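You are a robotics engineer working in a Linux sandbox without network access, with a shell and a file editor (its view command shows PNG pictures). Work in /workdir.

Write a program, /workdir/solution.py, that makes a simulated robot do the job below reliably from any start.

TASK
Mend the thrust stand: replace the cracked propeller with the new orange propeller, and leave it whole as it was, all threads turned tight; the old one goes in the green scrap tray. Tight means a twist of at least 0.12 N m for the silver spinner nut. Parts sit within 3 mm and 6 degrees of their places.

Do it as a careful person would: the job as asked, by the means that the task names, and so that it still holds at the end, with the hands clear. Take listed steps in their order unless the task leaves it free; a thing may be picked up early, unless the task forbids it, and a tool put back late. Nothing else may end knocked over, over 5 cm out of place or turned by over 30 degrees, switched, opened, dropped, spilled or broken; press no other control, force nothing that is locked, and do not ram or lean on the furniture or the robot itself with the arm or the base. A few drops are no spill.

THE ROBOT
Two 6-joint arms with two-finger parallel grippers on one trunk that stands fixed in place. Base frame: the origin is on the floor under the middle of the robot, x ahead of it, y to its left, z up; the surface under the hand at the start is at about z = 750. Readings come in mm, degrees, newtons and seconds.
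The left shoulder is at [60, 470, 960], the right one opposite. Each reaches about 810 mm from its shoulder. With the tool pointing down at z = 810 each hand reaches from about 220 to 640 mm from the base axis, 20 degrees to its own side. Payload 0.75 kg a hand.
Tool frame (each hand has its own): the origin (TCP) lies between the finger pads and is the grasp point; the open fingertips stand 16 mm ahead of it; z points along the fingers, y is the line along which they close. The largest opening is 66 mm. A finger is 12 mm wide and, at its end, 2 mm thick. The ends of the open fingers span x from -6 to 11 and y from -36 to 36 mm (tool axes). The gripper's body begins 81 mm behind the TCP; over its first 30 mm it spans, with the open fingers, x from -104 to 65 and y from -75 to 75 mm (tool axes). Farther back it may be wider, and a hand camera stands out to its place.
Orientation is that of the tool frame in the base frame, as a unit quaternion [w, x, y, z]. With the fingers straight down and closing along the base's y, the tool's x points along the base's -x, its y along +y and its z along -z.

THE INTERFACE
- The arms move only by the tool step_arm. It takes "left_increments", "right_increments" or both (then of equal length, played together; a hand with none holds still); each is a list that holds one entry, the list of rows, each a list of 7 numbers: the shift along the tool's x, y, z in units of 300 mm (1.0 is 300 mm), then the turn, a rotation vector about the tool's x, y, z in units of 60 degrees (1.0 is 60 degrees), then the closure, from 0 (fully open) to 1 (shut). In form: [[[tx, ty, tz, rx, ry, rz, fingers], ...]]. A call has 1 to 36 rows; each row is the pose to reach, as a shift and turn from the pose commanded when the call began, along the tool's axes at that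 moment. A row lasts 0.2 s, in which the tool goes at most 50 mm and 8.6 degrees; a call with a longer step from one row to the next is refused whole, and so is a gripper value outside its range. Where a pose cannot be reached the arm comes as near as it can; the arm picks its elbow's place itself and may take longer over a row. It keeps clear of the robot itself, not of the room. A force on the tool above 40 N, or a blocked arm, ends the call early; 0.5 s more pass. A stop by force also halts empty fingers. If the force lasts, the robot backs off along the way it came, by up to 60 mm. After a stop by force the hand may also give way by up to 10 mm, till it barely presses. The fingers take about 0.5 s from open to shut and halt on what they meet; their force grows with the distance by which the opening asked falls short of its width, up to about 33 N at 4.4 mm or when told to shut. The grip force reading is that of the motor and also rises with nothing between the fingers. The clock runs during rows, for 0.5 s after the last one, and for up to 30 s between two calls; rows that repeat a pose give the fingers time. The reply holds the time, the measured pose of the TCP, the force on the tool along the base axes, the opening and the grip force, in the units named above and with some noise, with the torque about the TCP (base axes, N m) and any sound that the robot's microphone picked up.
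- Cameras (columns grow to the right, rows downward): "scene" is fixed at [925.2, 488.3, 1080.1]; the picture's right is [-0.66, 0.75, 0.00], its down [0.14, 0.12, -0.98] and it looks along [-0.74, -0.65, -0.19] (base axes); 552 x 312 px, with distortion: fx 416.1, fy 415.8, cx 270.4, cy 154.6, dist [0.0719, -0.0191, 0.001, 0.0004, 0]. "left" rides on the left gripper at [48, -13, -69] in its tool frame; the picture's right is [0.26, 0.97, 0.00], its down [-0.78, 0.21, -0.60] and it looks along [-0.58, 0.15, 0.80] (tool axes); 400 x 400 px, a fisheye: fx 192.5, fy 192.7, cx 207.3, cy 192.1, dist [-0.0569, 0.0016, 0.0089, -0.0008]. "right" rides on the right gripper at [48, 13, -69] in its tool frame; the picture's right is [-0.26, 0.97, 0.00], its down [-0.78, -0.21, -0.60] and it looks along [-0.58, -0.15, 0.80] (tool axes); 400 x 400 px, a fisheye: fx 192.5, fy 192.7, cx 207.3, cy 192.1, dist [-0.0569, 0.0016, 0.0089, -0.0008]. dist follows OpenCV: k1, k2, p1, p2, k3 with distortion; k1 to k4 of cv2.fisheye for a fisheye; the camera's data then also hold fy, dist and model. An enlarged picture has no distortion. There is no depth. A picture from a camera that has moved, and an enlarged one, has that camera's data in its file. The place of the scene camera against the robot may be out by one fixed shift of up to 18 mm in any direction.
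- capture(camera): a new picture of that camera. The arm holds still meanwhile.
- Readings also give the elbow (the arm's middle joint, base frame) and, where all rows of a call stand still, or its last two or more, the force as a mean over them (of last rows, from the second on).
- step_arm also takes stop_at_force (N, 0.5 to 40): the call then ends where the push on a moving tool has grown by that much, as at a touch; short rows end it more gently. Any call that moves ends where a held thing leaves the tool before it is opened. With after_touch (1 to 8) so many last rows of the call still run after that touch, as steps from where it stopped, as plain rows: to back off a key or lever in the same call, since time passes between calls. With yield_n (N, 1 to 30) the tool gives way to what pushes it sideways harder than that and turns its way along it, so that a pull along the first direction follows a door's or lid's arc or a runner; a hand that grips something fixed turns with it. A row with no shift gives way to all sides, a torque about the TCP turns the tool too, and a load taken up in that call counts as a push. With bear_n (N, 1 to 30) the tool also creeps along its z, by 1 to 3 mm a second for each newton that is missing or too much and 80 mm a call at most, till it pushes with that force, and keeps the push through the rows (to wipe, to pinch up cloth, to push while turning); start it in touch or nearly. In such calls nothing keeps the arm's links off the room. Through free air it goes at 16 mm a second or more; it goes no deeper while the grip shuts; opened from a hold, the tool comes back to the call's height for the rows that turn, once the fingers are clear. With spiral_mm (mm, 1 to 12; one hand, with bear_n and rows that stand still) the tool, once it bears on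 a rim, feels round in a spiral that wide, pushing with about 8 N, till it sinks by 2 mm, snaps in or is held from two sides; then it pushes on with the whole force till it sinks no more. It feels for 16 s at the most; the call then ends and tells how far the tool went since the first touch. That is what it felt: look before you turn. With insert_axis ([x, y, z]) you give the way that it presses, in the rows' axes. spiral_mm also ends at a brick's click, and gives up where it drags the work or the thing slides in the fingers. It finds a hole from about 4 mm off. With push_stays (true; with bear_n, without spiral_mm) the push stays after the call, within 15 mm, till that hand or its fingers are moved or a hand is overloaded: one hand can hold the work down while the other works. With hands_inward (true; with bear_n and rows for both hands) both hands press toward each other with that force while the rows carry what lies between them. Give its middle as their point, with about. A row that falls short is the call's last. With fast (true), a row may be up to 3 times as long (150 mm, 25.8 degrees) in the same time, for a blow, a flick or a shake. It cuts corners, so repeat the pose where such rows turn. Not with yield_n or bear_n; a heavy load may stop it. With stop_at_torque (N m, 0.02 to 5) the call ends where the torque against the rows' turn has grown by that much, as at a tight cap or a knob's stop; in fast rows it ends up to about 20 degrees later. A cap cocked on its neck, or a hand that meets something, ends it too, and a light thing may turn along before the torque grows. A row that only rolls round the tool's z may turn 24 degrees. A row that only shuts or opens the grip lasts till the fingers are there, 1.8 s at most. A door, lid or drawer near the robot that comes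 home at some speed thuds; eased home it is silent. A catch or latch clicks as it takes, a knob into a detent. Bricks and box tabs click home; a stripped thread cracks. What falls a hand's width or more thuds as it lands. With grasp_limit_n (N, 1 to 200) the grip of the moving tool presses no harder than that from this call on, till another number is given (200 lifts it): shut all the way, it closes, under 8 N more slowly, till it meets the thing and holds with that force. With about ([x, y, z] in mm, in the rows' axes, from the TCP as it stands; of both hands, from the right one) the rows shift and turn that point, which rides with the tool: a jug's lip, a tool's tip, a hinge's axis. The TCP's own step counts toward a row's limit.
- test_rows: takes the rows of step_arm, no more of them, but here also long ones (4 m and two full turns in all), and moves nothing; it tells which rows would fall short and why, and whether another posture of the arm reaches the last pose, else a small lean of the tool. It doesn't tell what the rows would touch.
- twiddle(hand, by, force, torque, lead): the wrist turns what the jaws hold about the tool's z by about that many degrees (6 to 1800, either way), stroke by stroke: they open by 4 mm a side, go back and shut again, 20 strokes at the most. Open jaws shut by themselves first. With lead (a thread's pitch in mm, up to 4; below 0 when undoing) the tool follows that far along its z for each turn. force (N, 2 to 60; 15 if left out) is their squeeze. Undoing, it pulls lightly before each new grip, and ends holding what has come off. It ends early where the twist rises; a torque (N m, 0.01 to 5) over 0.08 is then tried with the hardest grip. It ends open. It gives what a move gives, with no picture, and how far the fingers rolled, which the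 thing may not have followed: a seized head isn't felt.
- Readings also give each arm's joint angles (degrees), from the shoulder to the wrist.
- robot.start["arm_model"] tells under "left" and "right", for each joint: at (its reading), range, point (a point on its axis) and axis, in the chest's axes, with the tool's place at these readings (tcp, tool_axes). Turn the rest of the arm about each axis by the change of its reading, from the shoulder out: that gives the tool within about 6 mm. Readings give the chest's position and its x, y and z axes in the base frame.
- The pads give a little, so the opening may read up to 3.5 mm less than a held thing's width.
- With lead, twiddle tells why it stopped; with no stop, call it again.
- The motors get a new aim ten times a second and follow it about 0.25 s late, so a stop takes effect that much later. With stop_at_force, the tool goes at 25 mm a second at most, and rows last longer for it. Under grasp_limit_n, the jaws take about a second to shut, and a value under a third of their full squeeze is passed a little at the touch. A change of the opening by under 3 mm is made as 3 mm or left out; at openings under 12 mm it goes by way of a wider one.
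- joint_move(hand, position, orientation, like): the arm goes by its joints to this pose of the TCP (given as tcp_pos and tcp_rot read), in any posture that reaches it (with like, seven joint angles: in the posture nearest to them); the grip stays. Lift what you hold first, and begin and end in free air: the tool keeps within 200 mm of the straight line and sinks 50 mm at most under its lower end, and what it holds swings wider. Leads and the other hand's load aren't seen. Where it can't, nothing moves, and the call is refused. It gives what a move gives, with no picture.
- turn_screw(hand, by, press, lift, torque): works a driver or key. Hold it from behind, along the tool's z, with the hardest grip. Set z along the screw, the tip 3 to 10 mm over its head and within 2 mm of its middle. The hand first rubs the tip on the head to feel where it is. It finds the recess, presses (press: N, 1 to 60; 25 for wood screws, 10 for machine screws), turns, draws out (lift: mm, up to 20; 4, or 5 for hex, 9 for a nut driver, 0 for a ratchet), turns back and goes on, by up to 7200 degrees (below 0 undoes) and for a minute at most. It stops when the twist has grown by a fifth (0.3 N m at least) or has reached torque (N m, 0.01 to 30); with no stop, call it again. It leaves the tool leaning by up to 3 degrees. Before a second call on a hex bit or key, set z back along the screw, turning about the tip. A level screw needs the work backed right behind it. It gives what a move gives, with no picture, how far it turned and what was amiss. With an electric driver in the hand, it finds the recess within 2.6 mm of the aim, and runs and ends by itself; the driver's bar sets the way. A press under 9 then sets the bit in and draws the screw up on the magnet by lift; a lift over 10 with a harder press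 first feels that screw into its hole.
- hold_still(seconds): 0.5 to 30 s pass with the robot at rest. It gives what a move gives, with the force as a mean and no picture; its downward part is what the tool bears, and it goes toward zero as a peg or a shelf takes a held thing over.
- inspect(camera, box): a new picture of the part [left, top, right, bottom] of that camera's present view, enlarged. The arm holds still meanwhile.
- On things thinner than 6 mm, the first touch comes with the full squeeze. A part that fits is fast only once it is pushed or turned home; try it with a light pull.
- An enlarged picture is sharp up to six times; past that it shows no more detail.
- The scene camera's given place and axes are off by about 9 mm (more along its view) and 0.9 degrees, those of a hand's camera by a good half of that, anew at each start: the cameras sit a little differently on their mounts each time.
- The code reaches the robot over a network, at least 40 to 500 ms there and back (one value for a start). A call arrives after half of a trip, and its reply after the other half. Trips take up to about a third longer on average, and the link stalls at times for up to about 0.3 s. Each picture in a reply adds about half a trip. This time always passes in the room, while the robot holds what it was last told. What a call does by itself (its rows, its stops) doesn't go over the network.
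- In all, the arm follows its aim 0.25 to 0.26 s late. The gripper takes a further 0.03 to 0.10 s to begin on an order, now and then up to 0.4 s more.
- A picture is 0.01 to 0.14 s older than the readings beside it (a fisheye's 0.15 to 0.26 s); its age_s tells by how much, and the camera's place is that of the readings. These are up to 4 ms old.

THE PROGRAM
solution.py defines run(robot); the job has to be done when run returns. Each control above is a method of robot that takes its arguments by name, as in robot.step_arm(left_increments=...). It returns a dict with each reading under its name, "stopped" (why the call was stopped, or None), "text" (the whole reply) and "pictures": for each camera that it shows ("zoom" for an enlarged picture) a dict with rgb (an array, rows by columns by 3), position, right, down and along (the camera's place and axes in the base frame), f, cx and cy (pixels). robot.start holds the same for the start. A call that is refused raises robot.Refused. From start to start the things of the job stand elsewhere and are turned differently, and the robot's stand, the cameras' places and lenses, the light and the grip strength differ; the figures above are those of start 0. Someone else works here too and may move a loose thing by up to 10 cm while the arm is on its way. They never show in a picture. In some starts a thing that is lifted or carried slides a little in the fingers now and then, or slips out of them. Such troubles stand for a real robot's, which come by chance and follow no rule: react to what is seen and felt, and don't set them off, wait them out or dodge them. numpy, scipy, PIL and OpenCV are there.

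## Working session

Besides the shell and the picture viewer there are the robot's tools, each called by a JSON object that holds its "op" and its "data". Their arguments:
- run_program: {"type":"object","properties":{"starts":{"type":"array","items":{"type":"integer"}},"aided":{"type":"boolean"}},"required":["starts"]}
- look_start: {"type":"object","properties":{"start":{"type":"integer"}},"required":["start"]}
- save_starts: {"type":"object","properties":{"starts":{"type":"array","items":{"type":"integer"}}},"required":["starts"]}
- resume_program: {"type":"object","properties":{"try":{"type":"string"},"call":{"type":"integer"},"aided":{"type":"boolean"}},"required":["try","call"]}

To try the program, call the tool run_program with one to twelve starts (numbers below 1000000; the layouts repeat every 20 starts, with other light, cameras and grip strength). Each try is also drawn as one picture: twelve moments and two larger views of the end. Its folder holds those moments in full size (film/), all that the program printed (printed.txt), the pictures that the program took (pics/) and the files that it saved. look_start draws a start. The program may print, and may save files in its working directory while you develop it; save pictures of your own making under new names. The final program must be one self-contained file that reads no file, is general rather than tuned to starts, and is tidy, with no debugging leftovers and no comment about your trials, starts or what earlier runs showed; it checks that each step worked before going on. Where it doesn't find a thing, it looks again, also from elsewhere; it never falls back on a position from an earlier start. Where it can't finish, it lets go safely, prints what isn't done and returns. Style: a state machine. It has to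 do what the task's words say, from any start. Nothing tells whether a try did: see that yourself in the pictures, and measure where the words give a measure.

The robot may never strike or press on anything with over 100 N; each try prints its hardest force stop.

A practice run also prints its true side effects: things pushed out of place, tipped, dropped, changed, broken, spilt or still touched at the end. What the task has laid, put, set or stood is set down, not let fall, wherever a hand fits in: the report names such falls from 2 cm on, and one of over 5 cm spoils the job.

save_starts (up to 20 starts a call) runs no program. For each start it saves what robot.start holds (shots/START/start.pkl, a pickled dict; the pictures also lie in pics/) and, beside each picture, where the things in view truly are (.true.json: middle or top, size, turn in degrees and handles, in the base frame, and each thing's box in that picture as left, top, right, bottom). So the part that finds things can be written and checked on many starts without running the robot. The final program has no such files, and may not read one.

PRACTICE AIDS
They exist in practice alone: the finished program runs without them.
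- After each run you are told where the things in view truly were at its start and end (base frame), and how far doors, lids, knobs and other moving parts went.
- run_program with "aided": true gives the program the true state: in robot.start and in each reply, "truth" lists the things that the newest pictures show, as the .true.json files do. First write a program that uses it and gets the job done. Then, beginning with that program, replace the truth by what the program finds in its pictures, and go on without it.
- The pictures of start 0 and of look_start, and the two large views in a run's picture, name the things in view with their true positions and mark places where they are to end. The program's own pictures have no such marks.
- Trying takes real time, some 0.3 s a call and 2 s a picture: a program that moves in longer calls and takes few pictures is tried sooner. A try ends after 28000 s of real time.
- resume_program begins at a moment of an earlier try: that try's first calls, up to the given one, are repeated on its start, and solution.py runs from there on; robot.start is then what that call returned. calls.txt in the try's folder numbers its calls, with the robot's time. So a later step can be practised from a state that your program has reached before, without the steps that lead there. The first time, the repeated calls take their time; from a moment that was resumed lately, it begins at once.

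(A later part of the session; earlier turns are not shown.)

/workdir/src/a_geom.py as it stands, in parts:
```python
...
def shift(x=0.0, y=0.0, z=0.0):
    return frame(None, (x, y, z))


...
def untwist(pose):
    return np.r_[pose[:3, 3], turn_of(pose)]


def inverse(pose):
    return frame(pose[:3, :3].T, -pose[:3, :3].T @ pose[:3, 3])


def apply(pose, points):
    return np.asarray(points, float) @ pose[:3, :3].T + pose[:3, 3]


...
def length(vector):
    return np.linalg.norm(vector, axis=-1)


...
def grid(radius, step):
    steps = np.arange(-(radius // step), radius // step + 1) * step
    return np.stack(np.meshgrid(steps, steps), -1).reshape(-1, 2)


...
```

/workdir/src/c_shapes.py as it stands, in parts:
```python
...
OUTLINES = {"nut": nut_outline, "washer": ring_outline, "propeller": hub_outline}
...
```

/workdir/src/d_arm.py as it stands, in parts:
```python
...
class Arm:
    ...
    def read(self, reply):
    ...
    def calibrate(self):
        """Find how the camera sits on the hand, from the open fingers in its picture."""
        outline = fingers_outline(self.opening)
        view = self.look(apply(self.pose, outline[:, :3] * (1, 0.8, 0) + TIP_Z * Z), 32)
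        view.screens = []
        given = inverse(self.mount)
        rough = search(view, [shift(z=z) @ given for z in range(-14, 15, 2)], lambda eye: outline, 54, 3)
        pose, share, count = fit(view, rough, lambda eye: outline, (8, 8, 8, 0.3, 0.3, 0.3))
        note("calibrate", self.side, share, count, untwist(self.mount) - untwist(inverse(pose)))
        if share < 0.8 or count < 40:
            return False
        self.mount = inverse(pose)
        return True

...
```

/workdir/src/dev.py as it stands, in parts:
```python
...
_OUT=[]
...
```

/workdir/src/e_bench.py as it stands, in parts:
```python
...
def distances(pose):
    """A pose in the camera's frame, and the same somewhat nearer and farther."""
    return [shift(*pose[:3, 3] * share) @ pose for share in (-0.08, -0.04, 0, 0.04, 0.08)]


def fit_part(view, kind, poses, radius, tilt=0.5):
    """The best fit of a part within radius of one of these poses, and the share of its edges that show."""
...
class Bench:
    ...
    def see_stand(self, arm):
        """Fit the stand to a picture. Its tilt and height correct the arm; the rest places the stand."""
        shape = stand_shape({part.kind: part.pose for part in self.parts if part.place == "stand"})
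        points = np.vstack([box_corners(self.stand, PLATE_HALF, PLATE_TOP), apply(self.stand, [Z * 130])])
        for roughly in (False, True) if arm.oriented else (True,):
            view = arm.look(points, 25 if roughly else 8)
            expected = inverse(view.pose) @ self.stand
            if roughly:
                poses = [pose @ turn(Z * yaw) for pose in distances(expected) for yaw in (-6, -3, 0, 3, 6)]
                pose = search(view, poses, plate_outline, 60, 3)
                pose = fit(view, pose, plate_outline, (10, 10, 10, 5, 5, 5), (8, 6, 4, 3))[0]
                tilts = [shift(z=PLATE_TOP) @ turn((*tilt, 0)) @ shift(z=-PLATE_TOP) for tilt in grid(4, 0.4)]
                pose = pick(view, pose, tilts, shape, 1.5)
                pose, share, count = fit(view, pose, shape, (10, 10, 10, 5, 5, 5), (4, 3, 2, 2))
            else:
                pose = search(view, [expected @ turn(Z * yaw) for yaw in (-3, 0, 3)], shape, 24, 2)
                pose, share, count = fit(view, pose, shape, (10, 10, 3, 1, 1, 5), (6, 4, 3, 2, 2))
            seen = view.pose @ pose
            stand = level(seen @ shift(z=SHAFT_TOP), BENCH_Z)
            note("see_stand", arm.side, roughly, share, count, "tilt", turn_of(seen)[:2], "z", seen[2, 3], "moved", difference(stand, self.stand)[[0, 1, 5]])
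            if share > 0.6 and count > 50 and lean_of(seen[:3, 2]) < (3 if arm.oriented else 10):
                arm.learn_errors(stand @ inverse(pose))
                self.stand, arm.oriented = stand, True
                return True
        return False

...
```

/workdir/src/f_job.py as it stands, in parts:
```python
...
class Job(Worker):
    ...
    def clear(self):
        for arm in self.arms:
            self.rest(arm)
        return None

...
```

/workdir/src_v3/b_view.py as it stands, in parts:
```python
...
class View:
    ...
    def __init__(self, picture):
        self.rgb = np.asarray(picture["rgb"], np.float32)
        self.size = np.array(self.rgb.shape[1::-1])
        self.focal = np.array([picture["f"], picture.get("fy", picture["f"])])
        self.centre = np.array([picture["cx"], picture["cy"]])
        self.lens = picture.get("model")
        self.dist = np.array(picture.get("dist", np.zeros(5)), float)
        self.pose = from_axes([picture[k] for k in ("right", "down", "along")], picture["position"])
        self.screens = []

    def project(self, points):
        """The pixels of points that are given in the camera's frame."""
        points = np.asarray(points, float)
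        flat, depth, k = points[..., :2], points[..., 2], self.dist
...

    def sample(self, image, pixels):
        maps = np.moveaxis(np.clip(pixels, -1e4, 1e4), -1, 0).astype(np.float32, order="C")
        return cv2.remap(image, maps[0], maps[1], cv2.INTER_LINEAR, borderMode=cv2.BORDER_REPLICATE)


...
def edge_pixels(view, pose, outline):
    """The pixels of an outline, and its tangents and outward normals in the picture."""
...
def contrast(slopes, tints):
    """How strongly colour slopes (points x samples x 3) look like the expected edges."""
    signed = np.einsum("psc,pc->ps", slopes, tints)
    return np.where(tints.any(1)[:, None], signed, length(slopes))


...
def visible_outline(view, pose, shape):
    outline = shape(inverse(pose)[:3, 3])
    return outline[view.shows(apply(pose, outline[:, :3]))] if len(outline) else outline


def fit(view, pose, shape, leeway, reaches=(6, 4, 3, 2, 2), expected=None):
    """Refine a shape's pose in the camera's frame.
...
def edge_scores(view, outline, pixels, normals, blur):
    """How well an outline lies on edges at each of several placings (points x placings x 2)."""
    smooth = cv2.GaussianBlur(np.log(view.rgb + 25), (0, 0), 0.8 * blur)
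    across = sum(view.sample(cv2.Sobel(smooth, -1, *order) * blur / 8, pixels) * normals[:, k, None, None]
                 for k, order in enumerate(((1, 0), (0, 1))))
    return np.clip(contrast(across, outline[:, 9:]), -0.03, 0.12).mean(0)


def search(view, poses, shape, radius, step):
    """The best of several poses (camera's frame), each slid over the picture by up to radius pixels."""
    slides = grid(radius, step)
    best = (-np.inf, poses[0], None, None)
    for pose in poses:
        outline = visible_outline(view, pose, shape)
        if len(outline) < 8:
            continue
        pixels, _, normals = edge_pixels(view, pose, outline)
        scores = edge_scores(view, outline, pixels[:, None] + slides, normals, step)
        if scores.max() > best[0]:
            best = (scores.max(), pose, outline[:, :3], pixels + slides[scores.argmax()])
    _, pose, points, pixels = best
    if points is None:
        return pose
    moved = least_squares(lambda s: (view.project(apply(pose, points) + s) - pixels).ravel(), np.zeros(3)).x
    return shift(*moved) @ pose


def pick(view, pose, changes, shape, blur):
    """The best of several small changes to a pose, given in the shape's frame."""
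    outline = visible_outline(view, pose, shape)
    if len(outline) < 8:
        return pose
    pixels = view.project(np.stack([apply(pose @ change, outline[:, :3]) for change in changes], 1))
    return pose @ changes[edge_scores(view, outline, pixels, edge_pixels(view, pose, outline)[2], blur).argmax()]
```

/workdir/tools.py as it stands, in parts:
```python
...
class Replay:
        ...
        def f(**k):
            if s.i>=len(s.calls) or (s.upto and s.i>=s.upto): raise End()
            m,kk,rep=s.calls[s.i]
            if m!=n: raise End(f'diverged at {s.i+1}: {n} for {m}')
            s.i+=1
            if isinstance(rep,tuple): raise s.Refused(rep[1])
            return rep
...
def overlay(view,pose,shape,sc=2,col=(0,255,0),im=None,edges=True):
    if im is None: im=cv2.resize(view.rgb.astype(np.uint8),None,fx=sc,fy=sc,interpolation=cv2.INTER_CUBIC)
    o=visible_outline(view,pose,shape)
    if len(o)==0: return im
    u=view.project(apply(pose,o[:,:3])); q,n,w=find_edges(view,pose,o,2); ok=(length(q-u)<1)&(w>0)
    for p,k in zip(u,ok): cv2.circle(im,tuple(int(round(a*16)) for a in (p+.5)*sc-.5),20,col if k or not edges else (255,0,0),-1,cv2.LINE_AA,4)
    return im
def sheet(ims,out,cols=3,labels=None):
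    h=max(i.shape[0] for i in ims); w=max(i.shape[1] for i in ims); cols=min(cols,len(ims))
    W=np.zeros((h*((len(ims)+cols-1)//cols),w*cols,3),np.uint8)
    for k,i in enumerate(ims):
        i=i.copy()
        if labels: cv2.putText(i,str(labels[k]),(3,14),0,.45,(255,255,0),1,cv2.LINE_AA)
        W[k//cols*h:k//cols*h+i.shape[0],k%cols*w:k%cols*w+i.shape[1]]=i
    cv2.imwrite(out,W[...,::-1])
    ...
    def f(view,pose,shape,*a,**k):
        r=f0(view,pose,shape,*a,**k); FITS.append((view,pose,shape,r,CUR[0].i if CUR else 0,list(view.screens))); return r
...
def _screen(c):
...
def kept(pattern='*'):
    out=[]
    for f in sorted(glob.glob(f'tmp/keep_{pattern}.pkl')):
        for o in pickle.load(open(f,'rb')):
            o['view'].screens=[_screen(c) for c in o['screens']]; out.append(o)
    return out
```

```bash
cd /workdir && sed -n '/T#453/,/===== tighten/p' runs/022_start12/notes.txt | grep -v "^match\|T#" | cut -c1-110 | head -84
```

```text
  settle [-1.02  0.21 -3.61  0.12  1.   -0.36] 0.88 0.11
  settle [-0.48 -0.33 -3.69 -0.04  0.84 -0.37] 0.12 0.19
  slide 2.00 0.97 [-0.24 -0.26] [0.4 0.3 2. ]
  slide 4.00 2.49 [-0.32 -0.34] [-1.9 -0.9  1.7]
  slide 6.00 2.87 [-0.74 -0.77] [0.8 0.  4.9]
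  slide 8.00 2.84 [-1.08 -1.12] [-5.  -4.8  4.2]
  slide 10.00 2.74 [-1.68 -1.72] [-6.1 -6.7  4.2]
  slide 12.00 3.03 [-2.18 -2.32] [-9.4 -8.   8.4]
PECK spinner nut [0. 0.] reached [  2.71   2.34 111.77] [ 0.25 -1.32  0.12]
  slide 3.00 6.77 [-0.89 -0.18] [ 3.7  4.8 -3. ]
    #464 inspect right
see_stand right False 0.90 169 tilt [-0.05  0.09] z 749.97 moved [-0.04  0.01 -0.  ]
    #465 inspect right
fit_part nut 1 0.90 80 [ 0.02 -0.01 -0.    0.01  0.64 -0.  ]
held [ 0.56  0.15 20.15] slid [-1.24  1.61  0.97  0.01  0.64 -0.  ]
  settle [ 0.62 -0.47 -5.42 -0.08  0.03 -0.07] 1.26 1.92
  settle [ 0.1  -0.9  -4.63 -0.16  0.12 -0.07] 0.73 1.13
  settle [-0.67 -0.49 -4.66 -0.08  0.36 -0.06] 0.14 1.16
  slide 2.00 1.09 [-0.22 -0.13] [2.1 2.6 1.7]
  slide 4.00 1.66 [-0.46 -0.34] [-1.5 -0.9  1.7]
  slide 6.00 3.65 [-1.28 -1.08] [-0.5  1.1  2. ]
  slide 8.00 3.83 [-1.8  -1.47] [-7.9 -7.2  4.6]
  slide 10.00 3.81 [-2.14 -1.88] [-4.7 -4.1  6.3]
  slide 12.00 3.77 [-2.9  -2.32] [-4.9 -4.8  7.7]
PECK spinner nut [0. 0.] reached [  3.49   2.48 111.88] [ 0.04 -1.26  0.12]
  slide 3.00 6.86 [-1.97 -0.96] [ 7.8  6.7 -0.9]
    #477 inspect right
see_stand right False 0.90 171 tilt [ 0.03 -0.07] z 750.24 moved [-0.16  0.32 -0.02]
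    #478 inspect right
fit_part nut 1 0.91 81 [-0.01  0.02 -0.    0.01  0.68  0.  ]
held [ 0.54  0.16 20.15] slid [-1.25  1.63  0.97  0.01  0.68  0.  ]
  settle [-1.09 -0.87 -7.2  -0.05  0.08 -0.07] 0.28 3.70
  settle [-1.13 -0.92 -2.26  0.19 -0.17 -0.09] 1.09 -1.24
  settle [-0.16  0.48 -2.4   0.51 -0.5  -0.1 ] 0.79 -1.10
  settle [-0.16  0.48 -2.7   0.51 -0.5  -0.1 ] 0.84 -0.80
  settle [-0.38  0.26 -2.82  0.43 -0.41 -0.09] 0.61 -0.68
  settle [-0.38  0.26 -2.92  0.43 -0.41 -0.09] 0.62 -0.58
  settle [-0.18  0.16 -3.12  0.43 -0.41 -0.09] 0.57 -0.38
  settle [-0.18  0.16 -3.22  0.43 -0.41 -0.09] 0.59 -0.28
  settle [-0.28  0.16 -3.42  0.43 -0.41 -0.09] 0.59 -0.08
  settle [-0.28  0.06 -3.52  0.43 -0.41 -0.09] 0.51 0.02
  settle [-1.86 -1.04 -2.77  0.11 -0.09 -0.01] 1.69 -0.73
  settle [-0.84 -0.62 -2.26  0.19 -0.17 -0.09] 0.67 -1.24
  settle [-0.18  0.26 -2.52  0.43 -0.42 -0.02] 0.58 -0.98
  settle [-1.12 -0.49 -3.95  0.27 -0.25 -0.01] 0.65 0.45
  settle [-1.02 -0.39 -4.05  0.27 -0.25 -0.01] 0.55 0.55
  settle [-1.02 -0.39 -4.05  0.27 -0.25 -0.01] 0.55 0.55
  settle [-0.92 -0.39 -4.15  0.27 -0.25 -0.01] 0.44 0.65
  settle [-1.02 -0.49 -4.15  0.27 -0.25 -0.01] 0.53 0.65
  settle [-0.92 -0.39 -4.15  0.27 -0.25 -0.01] 0.44 0.65
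  settle [-1.23 -0.71 -4.16  0.19 -0.17 -0.08] 0.78 0.66
  settle [-1.13 -0.61 -4.16  0.19 -0.17 -0.08] 0.66 0.66
  settle [-1.03 -0.61 -4.16  0.19 -0.17 -0.08] 0.56 0.66
  settle [-1.03 -0.71 -4.16  0.19 -0.17 -0.08] 0.59 0.66
  settle [-0.89 -0.6  -4.14  0.19 -0.33 -0.09] 0.42 0.64
  settle [-0.89 -0.6  -4.24  0.19 -0.33 -0.09] 0.41 0.74
MISHAP fit_nut the right hand does not come to rest in its place
===== recover
    #509 capture left
    #510 inspect left
see_stand left False 0.90 215 tilt [-0.82 -1.17] z 752.49 moved [-0.09  2.68 -0.62]
    #511 inspect left
see_stand left False 0.90 215 tilt [0.02 0.01] z 749.91 moved [-0.02  0.05 -0.  ]
    #512 inspect right
fit_part nut 1 0.55 57 [-0.06  3.43 -4.62 -0.51  2.31  0.  ]
held [-2.43  0.19 25.08] slid [-1.31  5.06 -3.65 -0.51  2.31  0.  ]
===== fit_nut
GOAL 34.76
    #515 inspect right
see_stand right False 0.87 209 tilt [ 0.14 -0.4 ] z 750.33 moved [-4.42 -3.4  -4.63]
    #516 inspect right
fit_part nut 1 0.47 47 [ 1.41 -3.11 -2.19  0.57  0.27  0.  ]
MISHAP fit_nut the spinner nut is not seen in the fingers
===== recover
    #522 capture left
    #523 inspect left
see_stand left False 0.89 190 tilt [ 0.02 -0.  ] z 749.85 moved [ 1.45  0.16 -0.54]
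    #524 inspect left
see_stand left False 0.89 190 tilt [ 0.01 -0.  ] z 749.96 moved [-0.    0.03  0.01]
GOAL 0.12
    #528 inspect right
clutter 0.16 [-110.29  120.36    0.  ]
    #530 inspect right
fit_part nut 1 0.50 55 [-0.53  0.8  -7.19  0.03  1.16  0.  ]
```

```bash
cd /workdir && cat > an25.py <<'E'
from tools import *
import sys
K=kept(sys.argv[1]); want=[int(a) for a in sys.argv[2:]]
ims=[];lab=[]
for o in K:
    if o['call'] in want:
        v=o['view']; S._OUT.clear(); p,sh=fit_part(v,o['kind'],o['poses'],o['radius'],o['tilt'])
        if p is None: p=o['poses'][0]
        if len(o['poses'])==1: ims+=[v.rgb.astype(np.uint8)]; lab+=[o['call']]
        ims+=[overlay(v,inverse(v.pose)@p,OUTLINES[o['kind']],1)]; lab+=[S._OUT[-1][9:26]]
sheet(ims,'tmp/o.png',4,lab)
E
python3 - <<'E'
import sys; sys.path.insert(0,'/workdir')
from tools import *
for o in kept('022_start12'): print(o['call'],o['radius'],o['line'][9:80])
E
```

```text
43 20 propeller 1 0.28 24 [-3.39 17.21 11.32 -0.13 -0.03  0.  ]
47 20 propeller 1 0.49 41 [ 7.96 16.36 -5.8  -0.03 -0.02  0.  ]
51 20 propeller 1 0.51 43 [ -7.43  -0.84 -22.53  -0.12  -0.07  -0.  ]
145 8 nut 1 0.72 71 [-0.12 -0.42  1.44  0.52  0.12  0.  ]
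156 8 nut 1 0.73 70 [-0.01 -0.29  0.04 -0.11  0.12 -0.  ]
169 10 nut 1 0.82 112 [-0.3  -0.49  1.   -0.08  0.19 -0.  ]
184 8 washer 1 0.86 56 [ 0.03  0.81  1.21  0.04 -0.51  0.  ]
200 8 washer 1 0.95 62 [ 0.02  0.08 -0.18  0.1  -0.4   0.  ]
213 10 washer 1 0.97 89 [-0.21 -0.58  0.34 -0.03  0.05 -0.  ]
224 8 propeller 1 0.80 41 [-0.09  0.5   0.34  0.07  0.3  -0.  ]
246 8 propeller 1 0.98 50 [ 0.02 -0.02 -0.13  0.08  0.08 -0.  ]
258 10 propeller 1 0.96 81 [ 0.13 -0.31 -0.37  0.02 -0.27 -0.  ]
262 20 propeller 1 0.99 77 [-0.99  1.02  0.26  0.19 -0.03 -0.  ]
270 20 propeller 1 0.32 27 [  2.63 -12.25  14.     0.05   0.04  -0.  ]
277 20 propeller 1 0.94 76 [-0.05 -1.2   0.41 -0.02 -0.04  0.  ]
283 20 propeller 1 1.00 85 [-1.03 -4.99  2.04 -0.47 -0.39 -0.  ]
286 6 propeller 1 0.99 85 [-1.48  0.71 -0.63 -1.15 -0.4  -0.  ]
302 8 propeller 1 1.00 56 [ 0.21 -0.7   0.71 -1.45 -0.53  0.  ]
320 8 propeller 1 1.00 56 [-0.29  0.   -0.14 -1.35 -0.37  0.  ]
325 8 propeller 1 1.00 57 [ 0.01  0.   -0.09 -1.34 -0.3  -0.  ]
329 8 propeller 1 1.00 57 [ 0.01 -0.03 -0.01 -1.37 -0.29  0.  ]
367 5 propeller 1 0.87 75 [-0.17  0.19  0.27  0.41  0.3  -0.  ]
372 20 washer 1 0.93 86 [ 0.92 -0.12 -0.47  0.07  0.06 -0.  ]
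372 20 washer 24 0.49 47 [ 23.72  -6.81   4.99 -74.1    0.24  -0.19]
377 20 washer 1 0.97 89 [-1.15  0.33 -0.07 -0.14 -0.02 -0.  ]
379 6 washer 1 0.98 90 [-0.13  0.09 -0.29 -0.28  0.05 -0.  ]
383 8 washer 1 0.89 58 [ 0.75  0.41  0.51 -0.19 -0.31  0.  ]
392 8 washer 1 0.94 61 [ 0.   -0.   -0.02 -0.34 -0.28  0.  ]
395 8 washer 1 0.98 64 [-0.01 -0.02  0.08 -0.29 -0.32  0.  ]
412 5 washer 1 0.88 81 [-0.02  0.04 -0.02 -0.29 -0.09  0.  ]
417 20 nut 1 0.89 136 [ 5.82  6.14 -1.36 -0.02 -0.61 -0.  ]
417 20 nut 24 0.52 93 [26.16 18.42  9.52 58.37 -0.39 -0.23]
423 20 nut 1 0.83 115 [-5.68 -5.8   0.48  0.12  0.1  -0.  ]
425 6 nut 1 0.72 102 [-0.26 -0.12 -0.05 -0.07  0.26  0.  ]
429 8 nut 1 0.90 82 [-1.18  1.53  1.05 -0.02  0.44  0.  ]
439 8 nut 1 0.91 81 [-0.03  0.06 -0.17 -0.08  0.64  0.  ]
442 8 nut 1 0.92 82 [-0.04  0.03  0.09  0.11  0.65  0.  ]
465 8 nut 1 0.90 80 [ 0.02 -0.01 -0.    0.01  0.64 -0.  ]
478 8 nut 1 0.91 81 [-0.01  0.02 -0.    0.01  0.68  0.  ]
512 8 nut 1 0.55 57 [-0.06  3.43 -4.62 -0.51  2.31  0.  ]
516 8 nut 1 0.47 47 [ 1.41 -3.11 -2.19  0.57  0.27  0.  ]
530 8 nut 1 0.50 55 [-0.53  0.8  -7.19  0.03  1.16  0.  ]
542 10 nut 1 0.70 96 [-0.   -3.6   0.5   0.04 -0.23  0.  ]
551 20 nut 1 0.93 142 [ 4.14  5.2  -0.39 -0.24 -0.41  0.  ]
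551 20 nut 24 0.55 97 [26.7  19.49 13.54 75.57  0.03  0.02]
557 20 nut 1 0.70 97 [-4.77 -4.74  1.02 -0.01 -0.03  0.  ]
559 6 nut 1 0.71 100 [ 0.33  0.22 -0.03  0.32 -0.4  -0.  ]
569 8 nut 1 0.60 56 [-0.34  1.54 -2.67 -0.77  0.02  0.  ]
579 8 nut 1 0.73 64 [-0.21 -1.87  2.66 -1.01 -0.05 -0.  ]
582 8 nut 1 0.73 65 [ 0.15  0.63 -0.09  0.62 -0.42  0.  ]
603 5 nut 1 0.67 95 [-0.27  0.01  0.48  0.27 -0.1  -0.  ]
699 5 nut 1 0.78 111 [-0.3  -0.02  0.51 -0.04  0.03  0.  ]
706 20 propeller 1 0.92 73 [-0.4  -0.05  0.45  0.19 -0.03 -0.  ]
```

```bash
cd /workdir && python3 an25.py 022_start12 478 512 516 569 145 51
```

```text
(no output)
```

View /workdir/tmp/o.png

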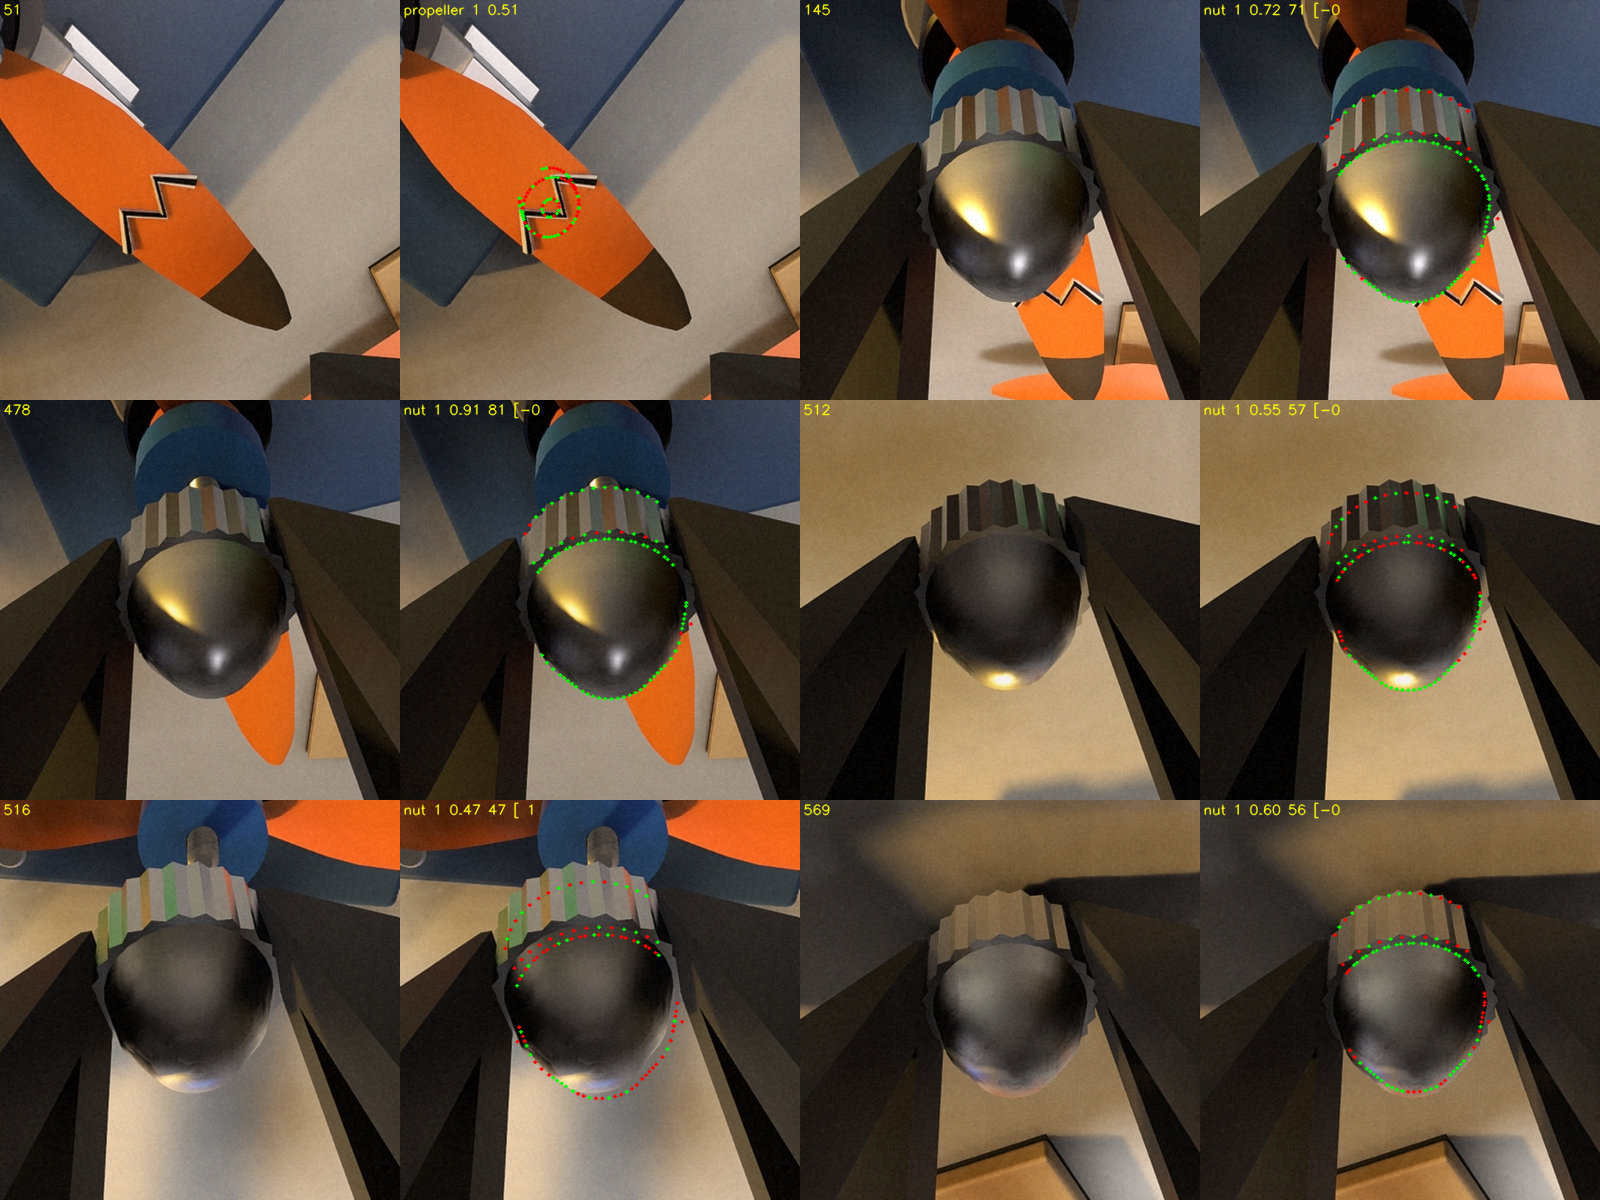

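```bash
cd /workdir && python3 - <<'E'
p='/workdir/src/b_view.py'; s=open(p).read()
old=s[s.index("def search("):s.index("def pick(")]
s=s.replace(old,'''def search(view, poses, shape, radius, step, count=1):
    """The best few of several poses (camera's frame), each slid over the picture by up to radius pixels."""
    slides, placings = grid(radius, step), []
    for pose in poses:
        outline = visible_outline(view, pose, shape)
        if len(outline) >= 8:
            pixels, _, normals = edge_pixels(view, pose, outline)
            scores = edge_scores(view, outline, pixels[:, None] + slides, normals, step)
            placings.append((scores.max(), pose, apply(pose, outline[:, :3]), pixels + slides[scores.argmax()]))
    best = sorted(placings, key=lambda placing: -placing[0])[:count]
    return [shift(*least_squares(lambda s: (view.project(points + s) - pixels).ravel(), np.zeros(3)).x) @ pose
            for _, pose, points, pixels in best] or poses[:count]


''')
old=s[s.index('    smooth = cv2.GaussianBlur(np.log(view.rgb + 25)'):s.index('    return np.clip(contrast(across')]
s=s.replace(old,'''    across = sum(view.sample(slope, pixels) * normals[:, k, None, None] for k, slope in enumerate(view.slopes(blur)))
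''')
s=s.replace('''        self.screens = []

''','''        self.screens = []
        self.blurred = {}
        self.grain = np.median(length(np.diff(cv2.blur(self.rgb, (2, 3))[::4, ::2], axis=1)))

''',1)
s=s.replace('''    def sample(self, image, pixels):''','''    def slopes(self, blur):
        """How the colours' logarithms change over blur pixels, to the right and downward."""
        if blur not in self.blurred:
            smooth = cv2.GaussianBlur(np.log(self.rgb + 25), (0, 0), 0.8 * blur)
            self.blurred[blur] = [cv2.Sobel(smooth, -1, *order) * blur / 8 for order in ((1, 0), (0, 1))]
        return self.blurred[blur]

    def sample(self, image, pixels):''')
open(p,'w').write(s)
p='/workdir/src/e_bench.py'; s=open(p).read()
s=s.replace("plate_outline, 60, 3)\n","plate_outline, 60, 3)[0]\n").replace("shape, 24, 2)\n","shape, 24, 2)[0]\n")
open(p,'w').write(s)
p='/workdir/src/d_arm.py'; s=open(p).read()
s=s.replace("lambda eye: outline, 54, 3)\n","lambda eye: outline, 54, 3)[0]\n")
open(p,'w').write(s)
p='/workdir/tools.py'; s=open(p).read()
s=s.replace("            o['view'].screens=[_screen(c) for c in o['screens']]; out.append(o)","            v=o['view']; v.screens=[_screen(c) for c in o['screens']]; v.blurred={}; v.grain=np.median(length(np.diff(cv2.blur(v.rgb, (2, 3))[::4, ::2], axis=1))); out.append(o)")
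open(p,'w').write(s)
E
./build.sh; cat > an26.py <<'E'
from tools import *
import sys,time
K=[o for o in kept() if o['kind']=='nut' and len(o['poses'])==1]
for o in K:
    v=o['view']; shape=OUTLINES[o['kind']]; e=inverse(v.pose)@o['poses'][0]
    px=o['radius']*v.focal[0]/length(e[:3,3]); t=time.time()
    c=search(v,distances(e),shape,max(px,8),max(px/20,2),5)
    lee=(10,10,10,o['tilt'],o['tilt'],.01)
    r=[fit(v,p,shape,lee,(8,6,4,3,3)) for p in c+[e]]
    best=max(r,key=lambda x:x[1])
    print(o['run'][9:],o['call'],o['radius'],'px/mm %.1f g %.1f'%(px/o['radius'],v.grain),' '.join('%.2f(%.1f)'%(x[1],length(x[0][:3,3]-best[0][:3,3])) for x in r),untwist(inverse(e)@best[0])[:3],'%.1fs'%(time.time()-t))
E
python3 an26.py
```

```text
12 145 8 px/mm 6.7 g 3.5 0.72(0.0) 0.51(3.7) 0.70(0.6) 0.44(5.8) 0.39(8.4) 0.72(0.0) [-0.13 -0.42  1.45] 0.2s
12 156 8 px/mm 6.4 g 3.4 0.74(0.0) 0.74(0.0) 0.48(7.7) 0.76(0.0) 0.52(7.3) 0.77(0.0) [ 0.04 -0.04  0.05] 0.2s
12 169 10 px/mm 5.1 g 3.0 0.82(0.0) 0.82(0.0) 0.47(9.2) 0.82(0.0) 0.47(7.0) 0.82(0.0) [-0.3  -0.49  1.01] 0.2s
12 417 20 px/mm 2.5 g 1.3 0.89(0.0) 0.89(0.0) 0.89(0.1) 0.52(10.2) 0.57(11.2) 0.23(8.5) [ 5.82  6.14 -1.35] 0.3s
12 423 20 px/mm 3.3 g 3.0 0.83(0.0) 0.84(0.0) 0.83(0.0) 0.56(7.9) 0.56(5.7) 0.50(7.6) [-5.66 -5.79  0.43] 0.2s
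12 425 6 px/mm 6.5 g 3.2 0.72(0.0) 0.72(0.0) 0.56(4.8) 0.51(1.9) 0.52(8.0) 0.71(0.0) [-0.26 -0.12 -0.05] 0.2s
12 429 8 px/mm 6.4 g 3.3 0.90(0.0) 0.90(0.0) 0.60(7.0) 0.58(5.5) 0.57(6.0) 0.48(1.9) [-1.18  1.53  1.05] 0.2s
12 439 8 px/mm 6.7 g 3.3 0.91(0.0) 0.91(0.0) 0.58(4.2) 0.56(4.5) 0.38(6.6) 0.91(0.0) [-0.03  0.06 -0.17] 0.2s
12 442 8 px/mm 6.7 g 3.4 0.92(0.0) 0.92(0.0) 0.58(5.2) 0.61(4.4) 0.45(10.1) 0.92(0.0) [-0.04  0.03  0.09] 0.2s
12 465 8 px/mm 6.7 g 3.4 0.90(0.0) 0.91(0.0) 0.55(6.7) 0.55(4.4) 0.49(10.2) 0.90(0.0) [ 0.01 -0.01 -0.  ] 0.2s
12 478 8 px/mm 6.7 g 3.3 0.91(0.0) 0.91(0.0) 0.57(7.1) 0.61(4.1) 0.49(9.5) 0.91(0.0) [-0.01  0.03 -0.  ] 0.2s
12 512 8 px/mm 6.7 g 3.0 0.51(6.3) 0.73(0.0) 0.73(0.0) 0.45(11.5) 0.55(8.1) 0.73(0.0) [ 0.26  0.02 -1.48] 0.2s
12 516 8 px/mm 7.0 g 3.4 0.43(1.5) 0.44(4.9) 0.43(10.8) 0.63(0.0) 0.36(4.5) 0.54(4.8) [ 0.36 -3.83  1.53] 0.2s
12 530 8 px/mm 6.5 g 3.3 0.45(12.6) 0.39(16.7) 0.50(8.4) 0.47(7.8) 0.52(0.0) 0.40(11.0) [-1.12 -8.54  5.32] 0.2s
12 542 10 px/mm 5.3 g 3.0 0.70(0.0) 0.70(0.0) 0.70(0.0) 0.40(13.6) 0.54(7.2) 0.41(5.0) [-0.01 -3.61  0.51] 0.3s
12 551 20 px/mm 2.5 g 1.4 0.93(0.0) 0.93(0.0) 0.93(0.0) 0.56(10.4) 0.59(10.9) 0.35(8.1) [ 4.13  5.19 -0.37] 0.3s
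12 557 20 px/mm 3.2 g 3.0 0.71(0.0) 0.71(0.0) 0.43(2.2) 0.71(0.0) 0.69(0.0) 0.41(12.1) [-4.77 -4.74  1.02] 0.3s
12 559 6 px/mm 6.4 g 3.2 0.70(0.0) 0.70(0.0) 0.48(7.1) 0.46(3.5) 0.44(8.2) 0.70(0.0) [ 0.34  0.22 -0.03] 0.2s
12 569 8 px/mm 6.5 g 3.3 0.58(3.1) 0.74(0.0) 0.53(4.8) 0.56(4.3) 0.46(8.5) 0.74(0.0) [-0.39  0.27  0.08] 0.2s
12 579 8 px/mm 6.8 g 3.3 0.73(0.6) 0.73(0.6) 0.56(5.3) 0.53(11.4) 0.56(4.6) 0.74(0.0) [-0.06 -1.26  2.62] 0.2s
12 582 8 px/mm 6.7 g 3.3 0.73(0.0) 0.58(6.2) 0.73(0.0) 0.55(4.2) 0.38(10.3) 0.73(0.6) [ 0.14  0.64 -0.09] 0.2s
12 603 5 px/mm 7.0 g 3.4 0.67(0.0) 0.67(0.0) 0.36(10.2) 0.42(4.2) 0.38(8.1) 0.67(0.0) [-0.27  0.02  0.48] 0.3s
12 699 5 px/mm 6.6 g 3.2 0.77(0.0) 0.44(7.6) 0.75(0.1) 0.78(0.0) 0.41(8.5) 0.77(0.0) [-0.3  -0.03  0.52] 0.2s
13 109 8 px/mm 6.6 g 2.9 0.72(0.0) 0.54(3.4) 0.70(0.4) 0.50(4.5) 0.45(9.0) 0.72(0.0) [-0.71  0.02  0.71] 0.2s
13 120 8 px/mm 6.6 g 2.6 0.58(3.3) 0.75(0.0) 0.50(4.6) 0.46(3.8) 0.40(7.4) 0.75(0.0) [-0.12  0.32 -0.04] 0.2s
13 132 10 px/mm 5.6 g 2.4 0.70(0.0) 0.57(2.2) 0.71(0.0) 0.46(10.2) 0.44(6.6) 0.70(0.0) [-0.44  1.49  1.74] 0.3s
13 323 20 px/mm 2.9 g 2.4 0.77(0.0) 0.67(9.4) 0.77(0.0) 0.53(1.6) 0.70(9.8) 0.44(5.7) [ 1.98 -5.74  0.31] 0.3s
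13 327 20 px/mm 3.5 g 2.4 0.77(0.0) 0.77(0.0) 0.46(7.2) 0.78(0.0) 0.53(2.9) 0.43(2.9) [-1.49  0.68  1.23] 0.3s
13 329 6 px/mm 6.6 g 2.5 0.76(0.0) 0.74(0.0) 0.41(6.1) 0.48(4.5) 0.36(8.7) 0.74(0.0) [ 0.12  0.35 -0.14] 0.2s
13 332 8 px/mm 6.6 g 2.6 0.59(3.9) 0.74(0.0) 0.50(6.3) 0.39(2.7) 0.39(8.8) 0.69(0.3) [-0.17  0.04  0.89] 0.2s
13 341 8 px/mm 6.7 g 2.9 0.70(0.0) 0.57(3.4) 0.65(4.1) 0.33(3.8) 0.45(10.6) 0.46(3.6) [0.16 0.99 4.  ] 0.2s
13 344 8 px/mm 6.6 g 3.0 0.72(0.0) 0.72(0.0) 0.49(4.4) 0.39(9.9) 0.73(0.0) 0.73(0.0) [ 0.02  0.01 -0.07] 0.2s
13 357 8 px/mm 6.6 g 3.0 0.68(2.4) 0.71(0.0) 0.55(5.3) 0.71(0.0) 0.35(9.6) 0.71(0.0) [-0.12 -0.05  0.25] 0.2s
13 387 5 px/mm 6.9 g 3.0 0.74(0.0) 0.44(3.5) 0.46(5.5) 0.74(0.0) 0.38(7.7) 0.74(0.0) [-0.35  0.73  0.37] 0.2s
13 459 5 px/mm 6.5 g 3.1 0.68(0.0) 0.40(8.0) 0.53(2.7) 0.43(3.5) 0.41(5.8) 0.68(0.0) [-0.03  0.35  0.78] 0.2s
7 124 8 px/mm 6.9 g 2.7 0.66(3.3) 0.94(0.0) 0.57(6.1) 0.44(6.6) 0.45(9.0) 0.54(0.6) [ 0.09 -0.03  1.01] 0.2s
7 136 8 px/mm 6.7 g 2.3 0.91(0.0) 0.91(0.0) 0.53(7.8) 0.46(9.6) 0.45(3.9) 0.42(3.4) [-0.43  1.09  3.58] 0.3s
7 147 10 px/mm 5.5 g 2.2 0.74(0.0) 0.74(0.0) 0.74(0.0) 0.38(6.4) 0.40(9.0) 0.74(0.0) [-0.08  0.25  0.74] 0.3s
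7 366 20 px/mm 2.4 g 2.1 0.93(0.0) 0.93(0.0) 0.94(0.0) 0.93(0.1) 0.50(10.8) 0.94(0.0) [1.09 1.06 0.17] 0.3s
7 370 20 px/mm 3.5 g 2.2 0.84(0.1) 0.87(0.0) 0.87(0.0) 0.35(5.7) 0.43(11.9) 0.37(7.1) [-1.01 -1.88  0.71] 0.2s
7 372 6 px/mm 6.7 g 2.4 0.80(0.0) 0.44(3.5) 0.39(7.4) 0.35(12.6) 0.41(16.4) 0.43(11.4) [-0.25  2.95  8.73] 0.3s
7 378 8 px/mm 6.7 g 2.4 0.71(0.3) 0.48(6.4) 0.82(0.0) 0.42(9.9) 0.53(3.8) 0.57(2.8) [ 0.62 -0.69  0.26] 0.2s
7 387 8 px/mm 7.0 g 2.7 0.76(0.0) 0.77(0.0) 0.55(5.4) 0.36(10.6) 0.45(3.9) 0.76(0.0) [-0.09  2.94  2.84] 0.2s
7 390 8 px/mm 7.0 g 2.6 0.81(0.0) 0.80(0.0) 0.53(5.3) 0.37(12.3) 0.42(8.4) 0.55(2.7) [0.28 1.47 2.76] 0.2s
7 407 5 px/mm 7.1 g 2.5 0.72(0.0) 0.47(2.2) 0.35(9.7) 0.38(3.2) 0.35(8.0) 0.72(0.0) [-0.13  0.38  0.62] 0.2s
7 493 5 px/mm 6.4 g 2.7 0.69(0.0) 0.37(4.3) 0.41(8.0) 0.40(3.4) 0.39(8.5) 0.68(0.0) [-0.   -0.09  0.74] 0.2s
```

```bash
cd /workdir && sed -n '/===== fit_nut/,/PECK/p' runs/022_start7/notes.txt | grep -v "^match" | cut -c1-110 | head -60; python3 - <<'E'
import sys; sys.path.insert(0,'/workdir')
from tools import *
K=kept('022_start7'); ims=[];lab=[]
for o in K:
    if o['call'] in (370,372,378,387,390,136,124) and len(o['poses'])==1:
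        v=o['view']; shape=OUTLINES['nut']; e=inverse(v.pose)@o['poses'][0]; px=o['radius']*v.focal[0]/length(e[:3,3])
        r=max([fit(v,p,shape,(10,10,10,o['tilt'],o['tilt'],.01),(8,6,4,3,3)) for p in search(v,distances(e),shape,max(px,8),max(px/20,2),5)],key=lambda x:x[1])
        im=overlay(v,e,shape,1,(0,0,255),edges=False); ims.append(overlay(v,r[0],shape,1,im=im)); lab.append(o['call'])
sheet(ims,'tmp/o.png',4,lab)
E
```

```text
===== fit_nut
    #366 inspect left
fit_part nut 1 0.94 142 [ 1.1   1.05  0.09 -0.18 -0.41 -0.  ]
fit_part nut 24 0.56 85 [ 12.39  -5.53  -0.5  -27.91   0.18  -0.05]
FOUND spinner nut [442.83 154.84 750.     0.     0.    12.17]
PLAN spinner nut 37.36 ('left', 0, 90)
    #370 inspect left
fit_part nut 1 0.51 71 [-0.41 -4.74 -8.25  0.51  0.24 -0.  ]
    #372 inspect left
fit_part nut 1 0.80 113 [-0.25  2.95  8.73  0.29  0.25 -0.  ]
  settle [-0.72  0.8   2.93  0.25  0.22  0.03] 2.31 -2.93
  settle [-1.37  1.6   0.25  0.3   0.46  0.05] 2.20 -0.25
  settle [-1.37  1.1   0.15  0.3   0.46  0.04] 1.82 -0.15
  settle [ 0.32  0.22  0.44  0.05 -0.06  0.06] 0.39 -0.44
    T#377 nut:(436, 150, 764, 175, 0)
    #378 inspect left
fit_part nut 1 0.55 55 [ 0.75 -3.6  -2.63 -0.24  1.18  0.  ]
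held [-2.64  0.33 21.51] slid [ 0.75 -3.6  -2.63 -0.24  1.18  0.  ]
    T#379 nut:(437, 149, 766, 175, 0)
  slide 3.00 1.90 [-0.32  0.42] [ 3.1 -3.9 -5.3]
    T#380 nut:(437, 149, 769, 175, 0)
  slide 6.00 4.70 [-0.49  0.26] [ 3.7 -3.3 -4.7]
    T#381 nut:(436, 149, 772, 175, 0)
  slide 9.00 7.68 [-0.35  0.35] [ 3.5 -4.  -4.5]
    T#382 nut:(436, 150, 775, 175, 0)
  slide 12.00 10.40 [ 0.65 -0.19] [ 2.5 -2.6 -4.2]
    T#383 nut:(437, 149, 779, 175, 0)
  slide 15.00 15.11 [-0.68  0.77] [ 1.7 -1.1 -4.5]
GOAL 34.44
    T#384 nut:(437, 148, 910, 174, 0)
    T#385 nut:(323, 32, 915, 159, 1)
    #386 inspect left
see_stand left False 0.86 195 tilt [-0.09 -0.18] z 749.45 moved [ 0.51 -0.25  0.12]
    #387 inspect left
fit_part nut 1 0.63 62 [-0.34  1.45  0.09  0.88  1.31 -0.  ]
held [-1.2  -0.01 21.41] slid [ 0.4  -2.16 -2.54  0.88  1.31 -0.  ]
    T#388 nut:(325, 31, 883, 160, 2)
    #389 inspect left
see_stand left False 0.87 159 tilt [0.03 0.08] z 750.03 moved [ 0.02 -0.01 -0.02]
    T#390 nut:(325, 32, 883, 160, 2)
    #390 inspect left
fit_part nut 1 0.81 78 [ 0.29  1.45  2.77  0.6  -0.47 -0.  ]
held [ 0.24  0.29 18.64] slid [ 0.7  -0.71  0.22  0.6  -0.47 -0.  ]
  settle [-0.18 -1.2  -8.2   0.41  1.82 -0.16] 2.49 4.70
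    T#391 nut:(325, 31, 878, 160, 1)
  settle [-0.42 -1.03 -3.14 -0.05  0.06 -0.03] 1.53 -0.36
  settle [-0.54 -0.48 -3.16  0.11  0.06 -0.19] 1.01 -0.34
    T#393 nut:(325, 30, 878, 160, 1)
  settle [ 0.06  0.73 -3.13  0.43 -0.11 -0.28] 0.42 -0.37
  settle [-0.08  0.8  -3.2   0.43  0.05 -0.36] 0.37 -0.30
    T#395 nut:(325, 30, 875, 160, 1)
  slide 2.00 2.79 [ 0.04 -0.34] [-2.9  5.1  0.7]
    T#396 nut:(325, 30, 874, 160, 1)
  slide 4.00 3.69 [-0.08  0.06] [-1.   1.8  1.3]
    T#397 nut:(325, 30, 872, 160, 0)
  slide 6.00 5.69 [-0.03 -0.28] [-1.3  1.7  4.8]
  slide 8.00 5.64 [ 0.02 -0.32] [-2.9  4.1  4.8]
  slide 10.00 5.63 [ 0.05 -0.23] [-6.1  9.9  5.3]
  slide 12.00 5.63 [-0.05 -0.23] [-2.6  3.9  7.6]
PECK spinner nut [0. 0.] reached [ -0.    -0.56 108.47] [-0.05  0.67  0.38]
```

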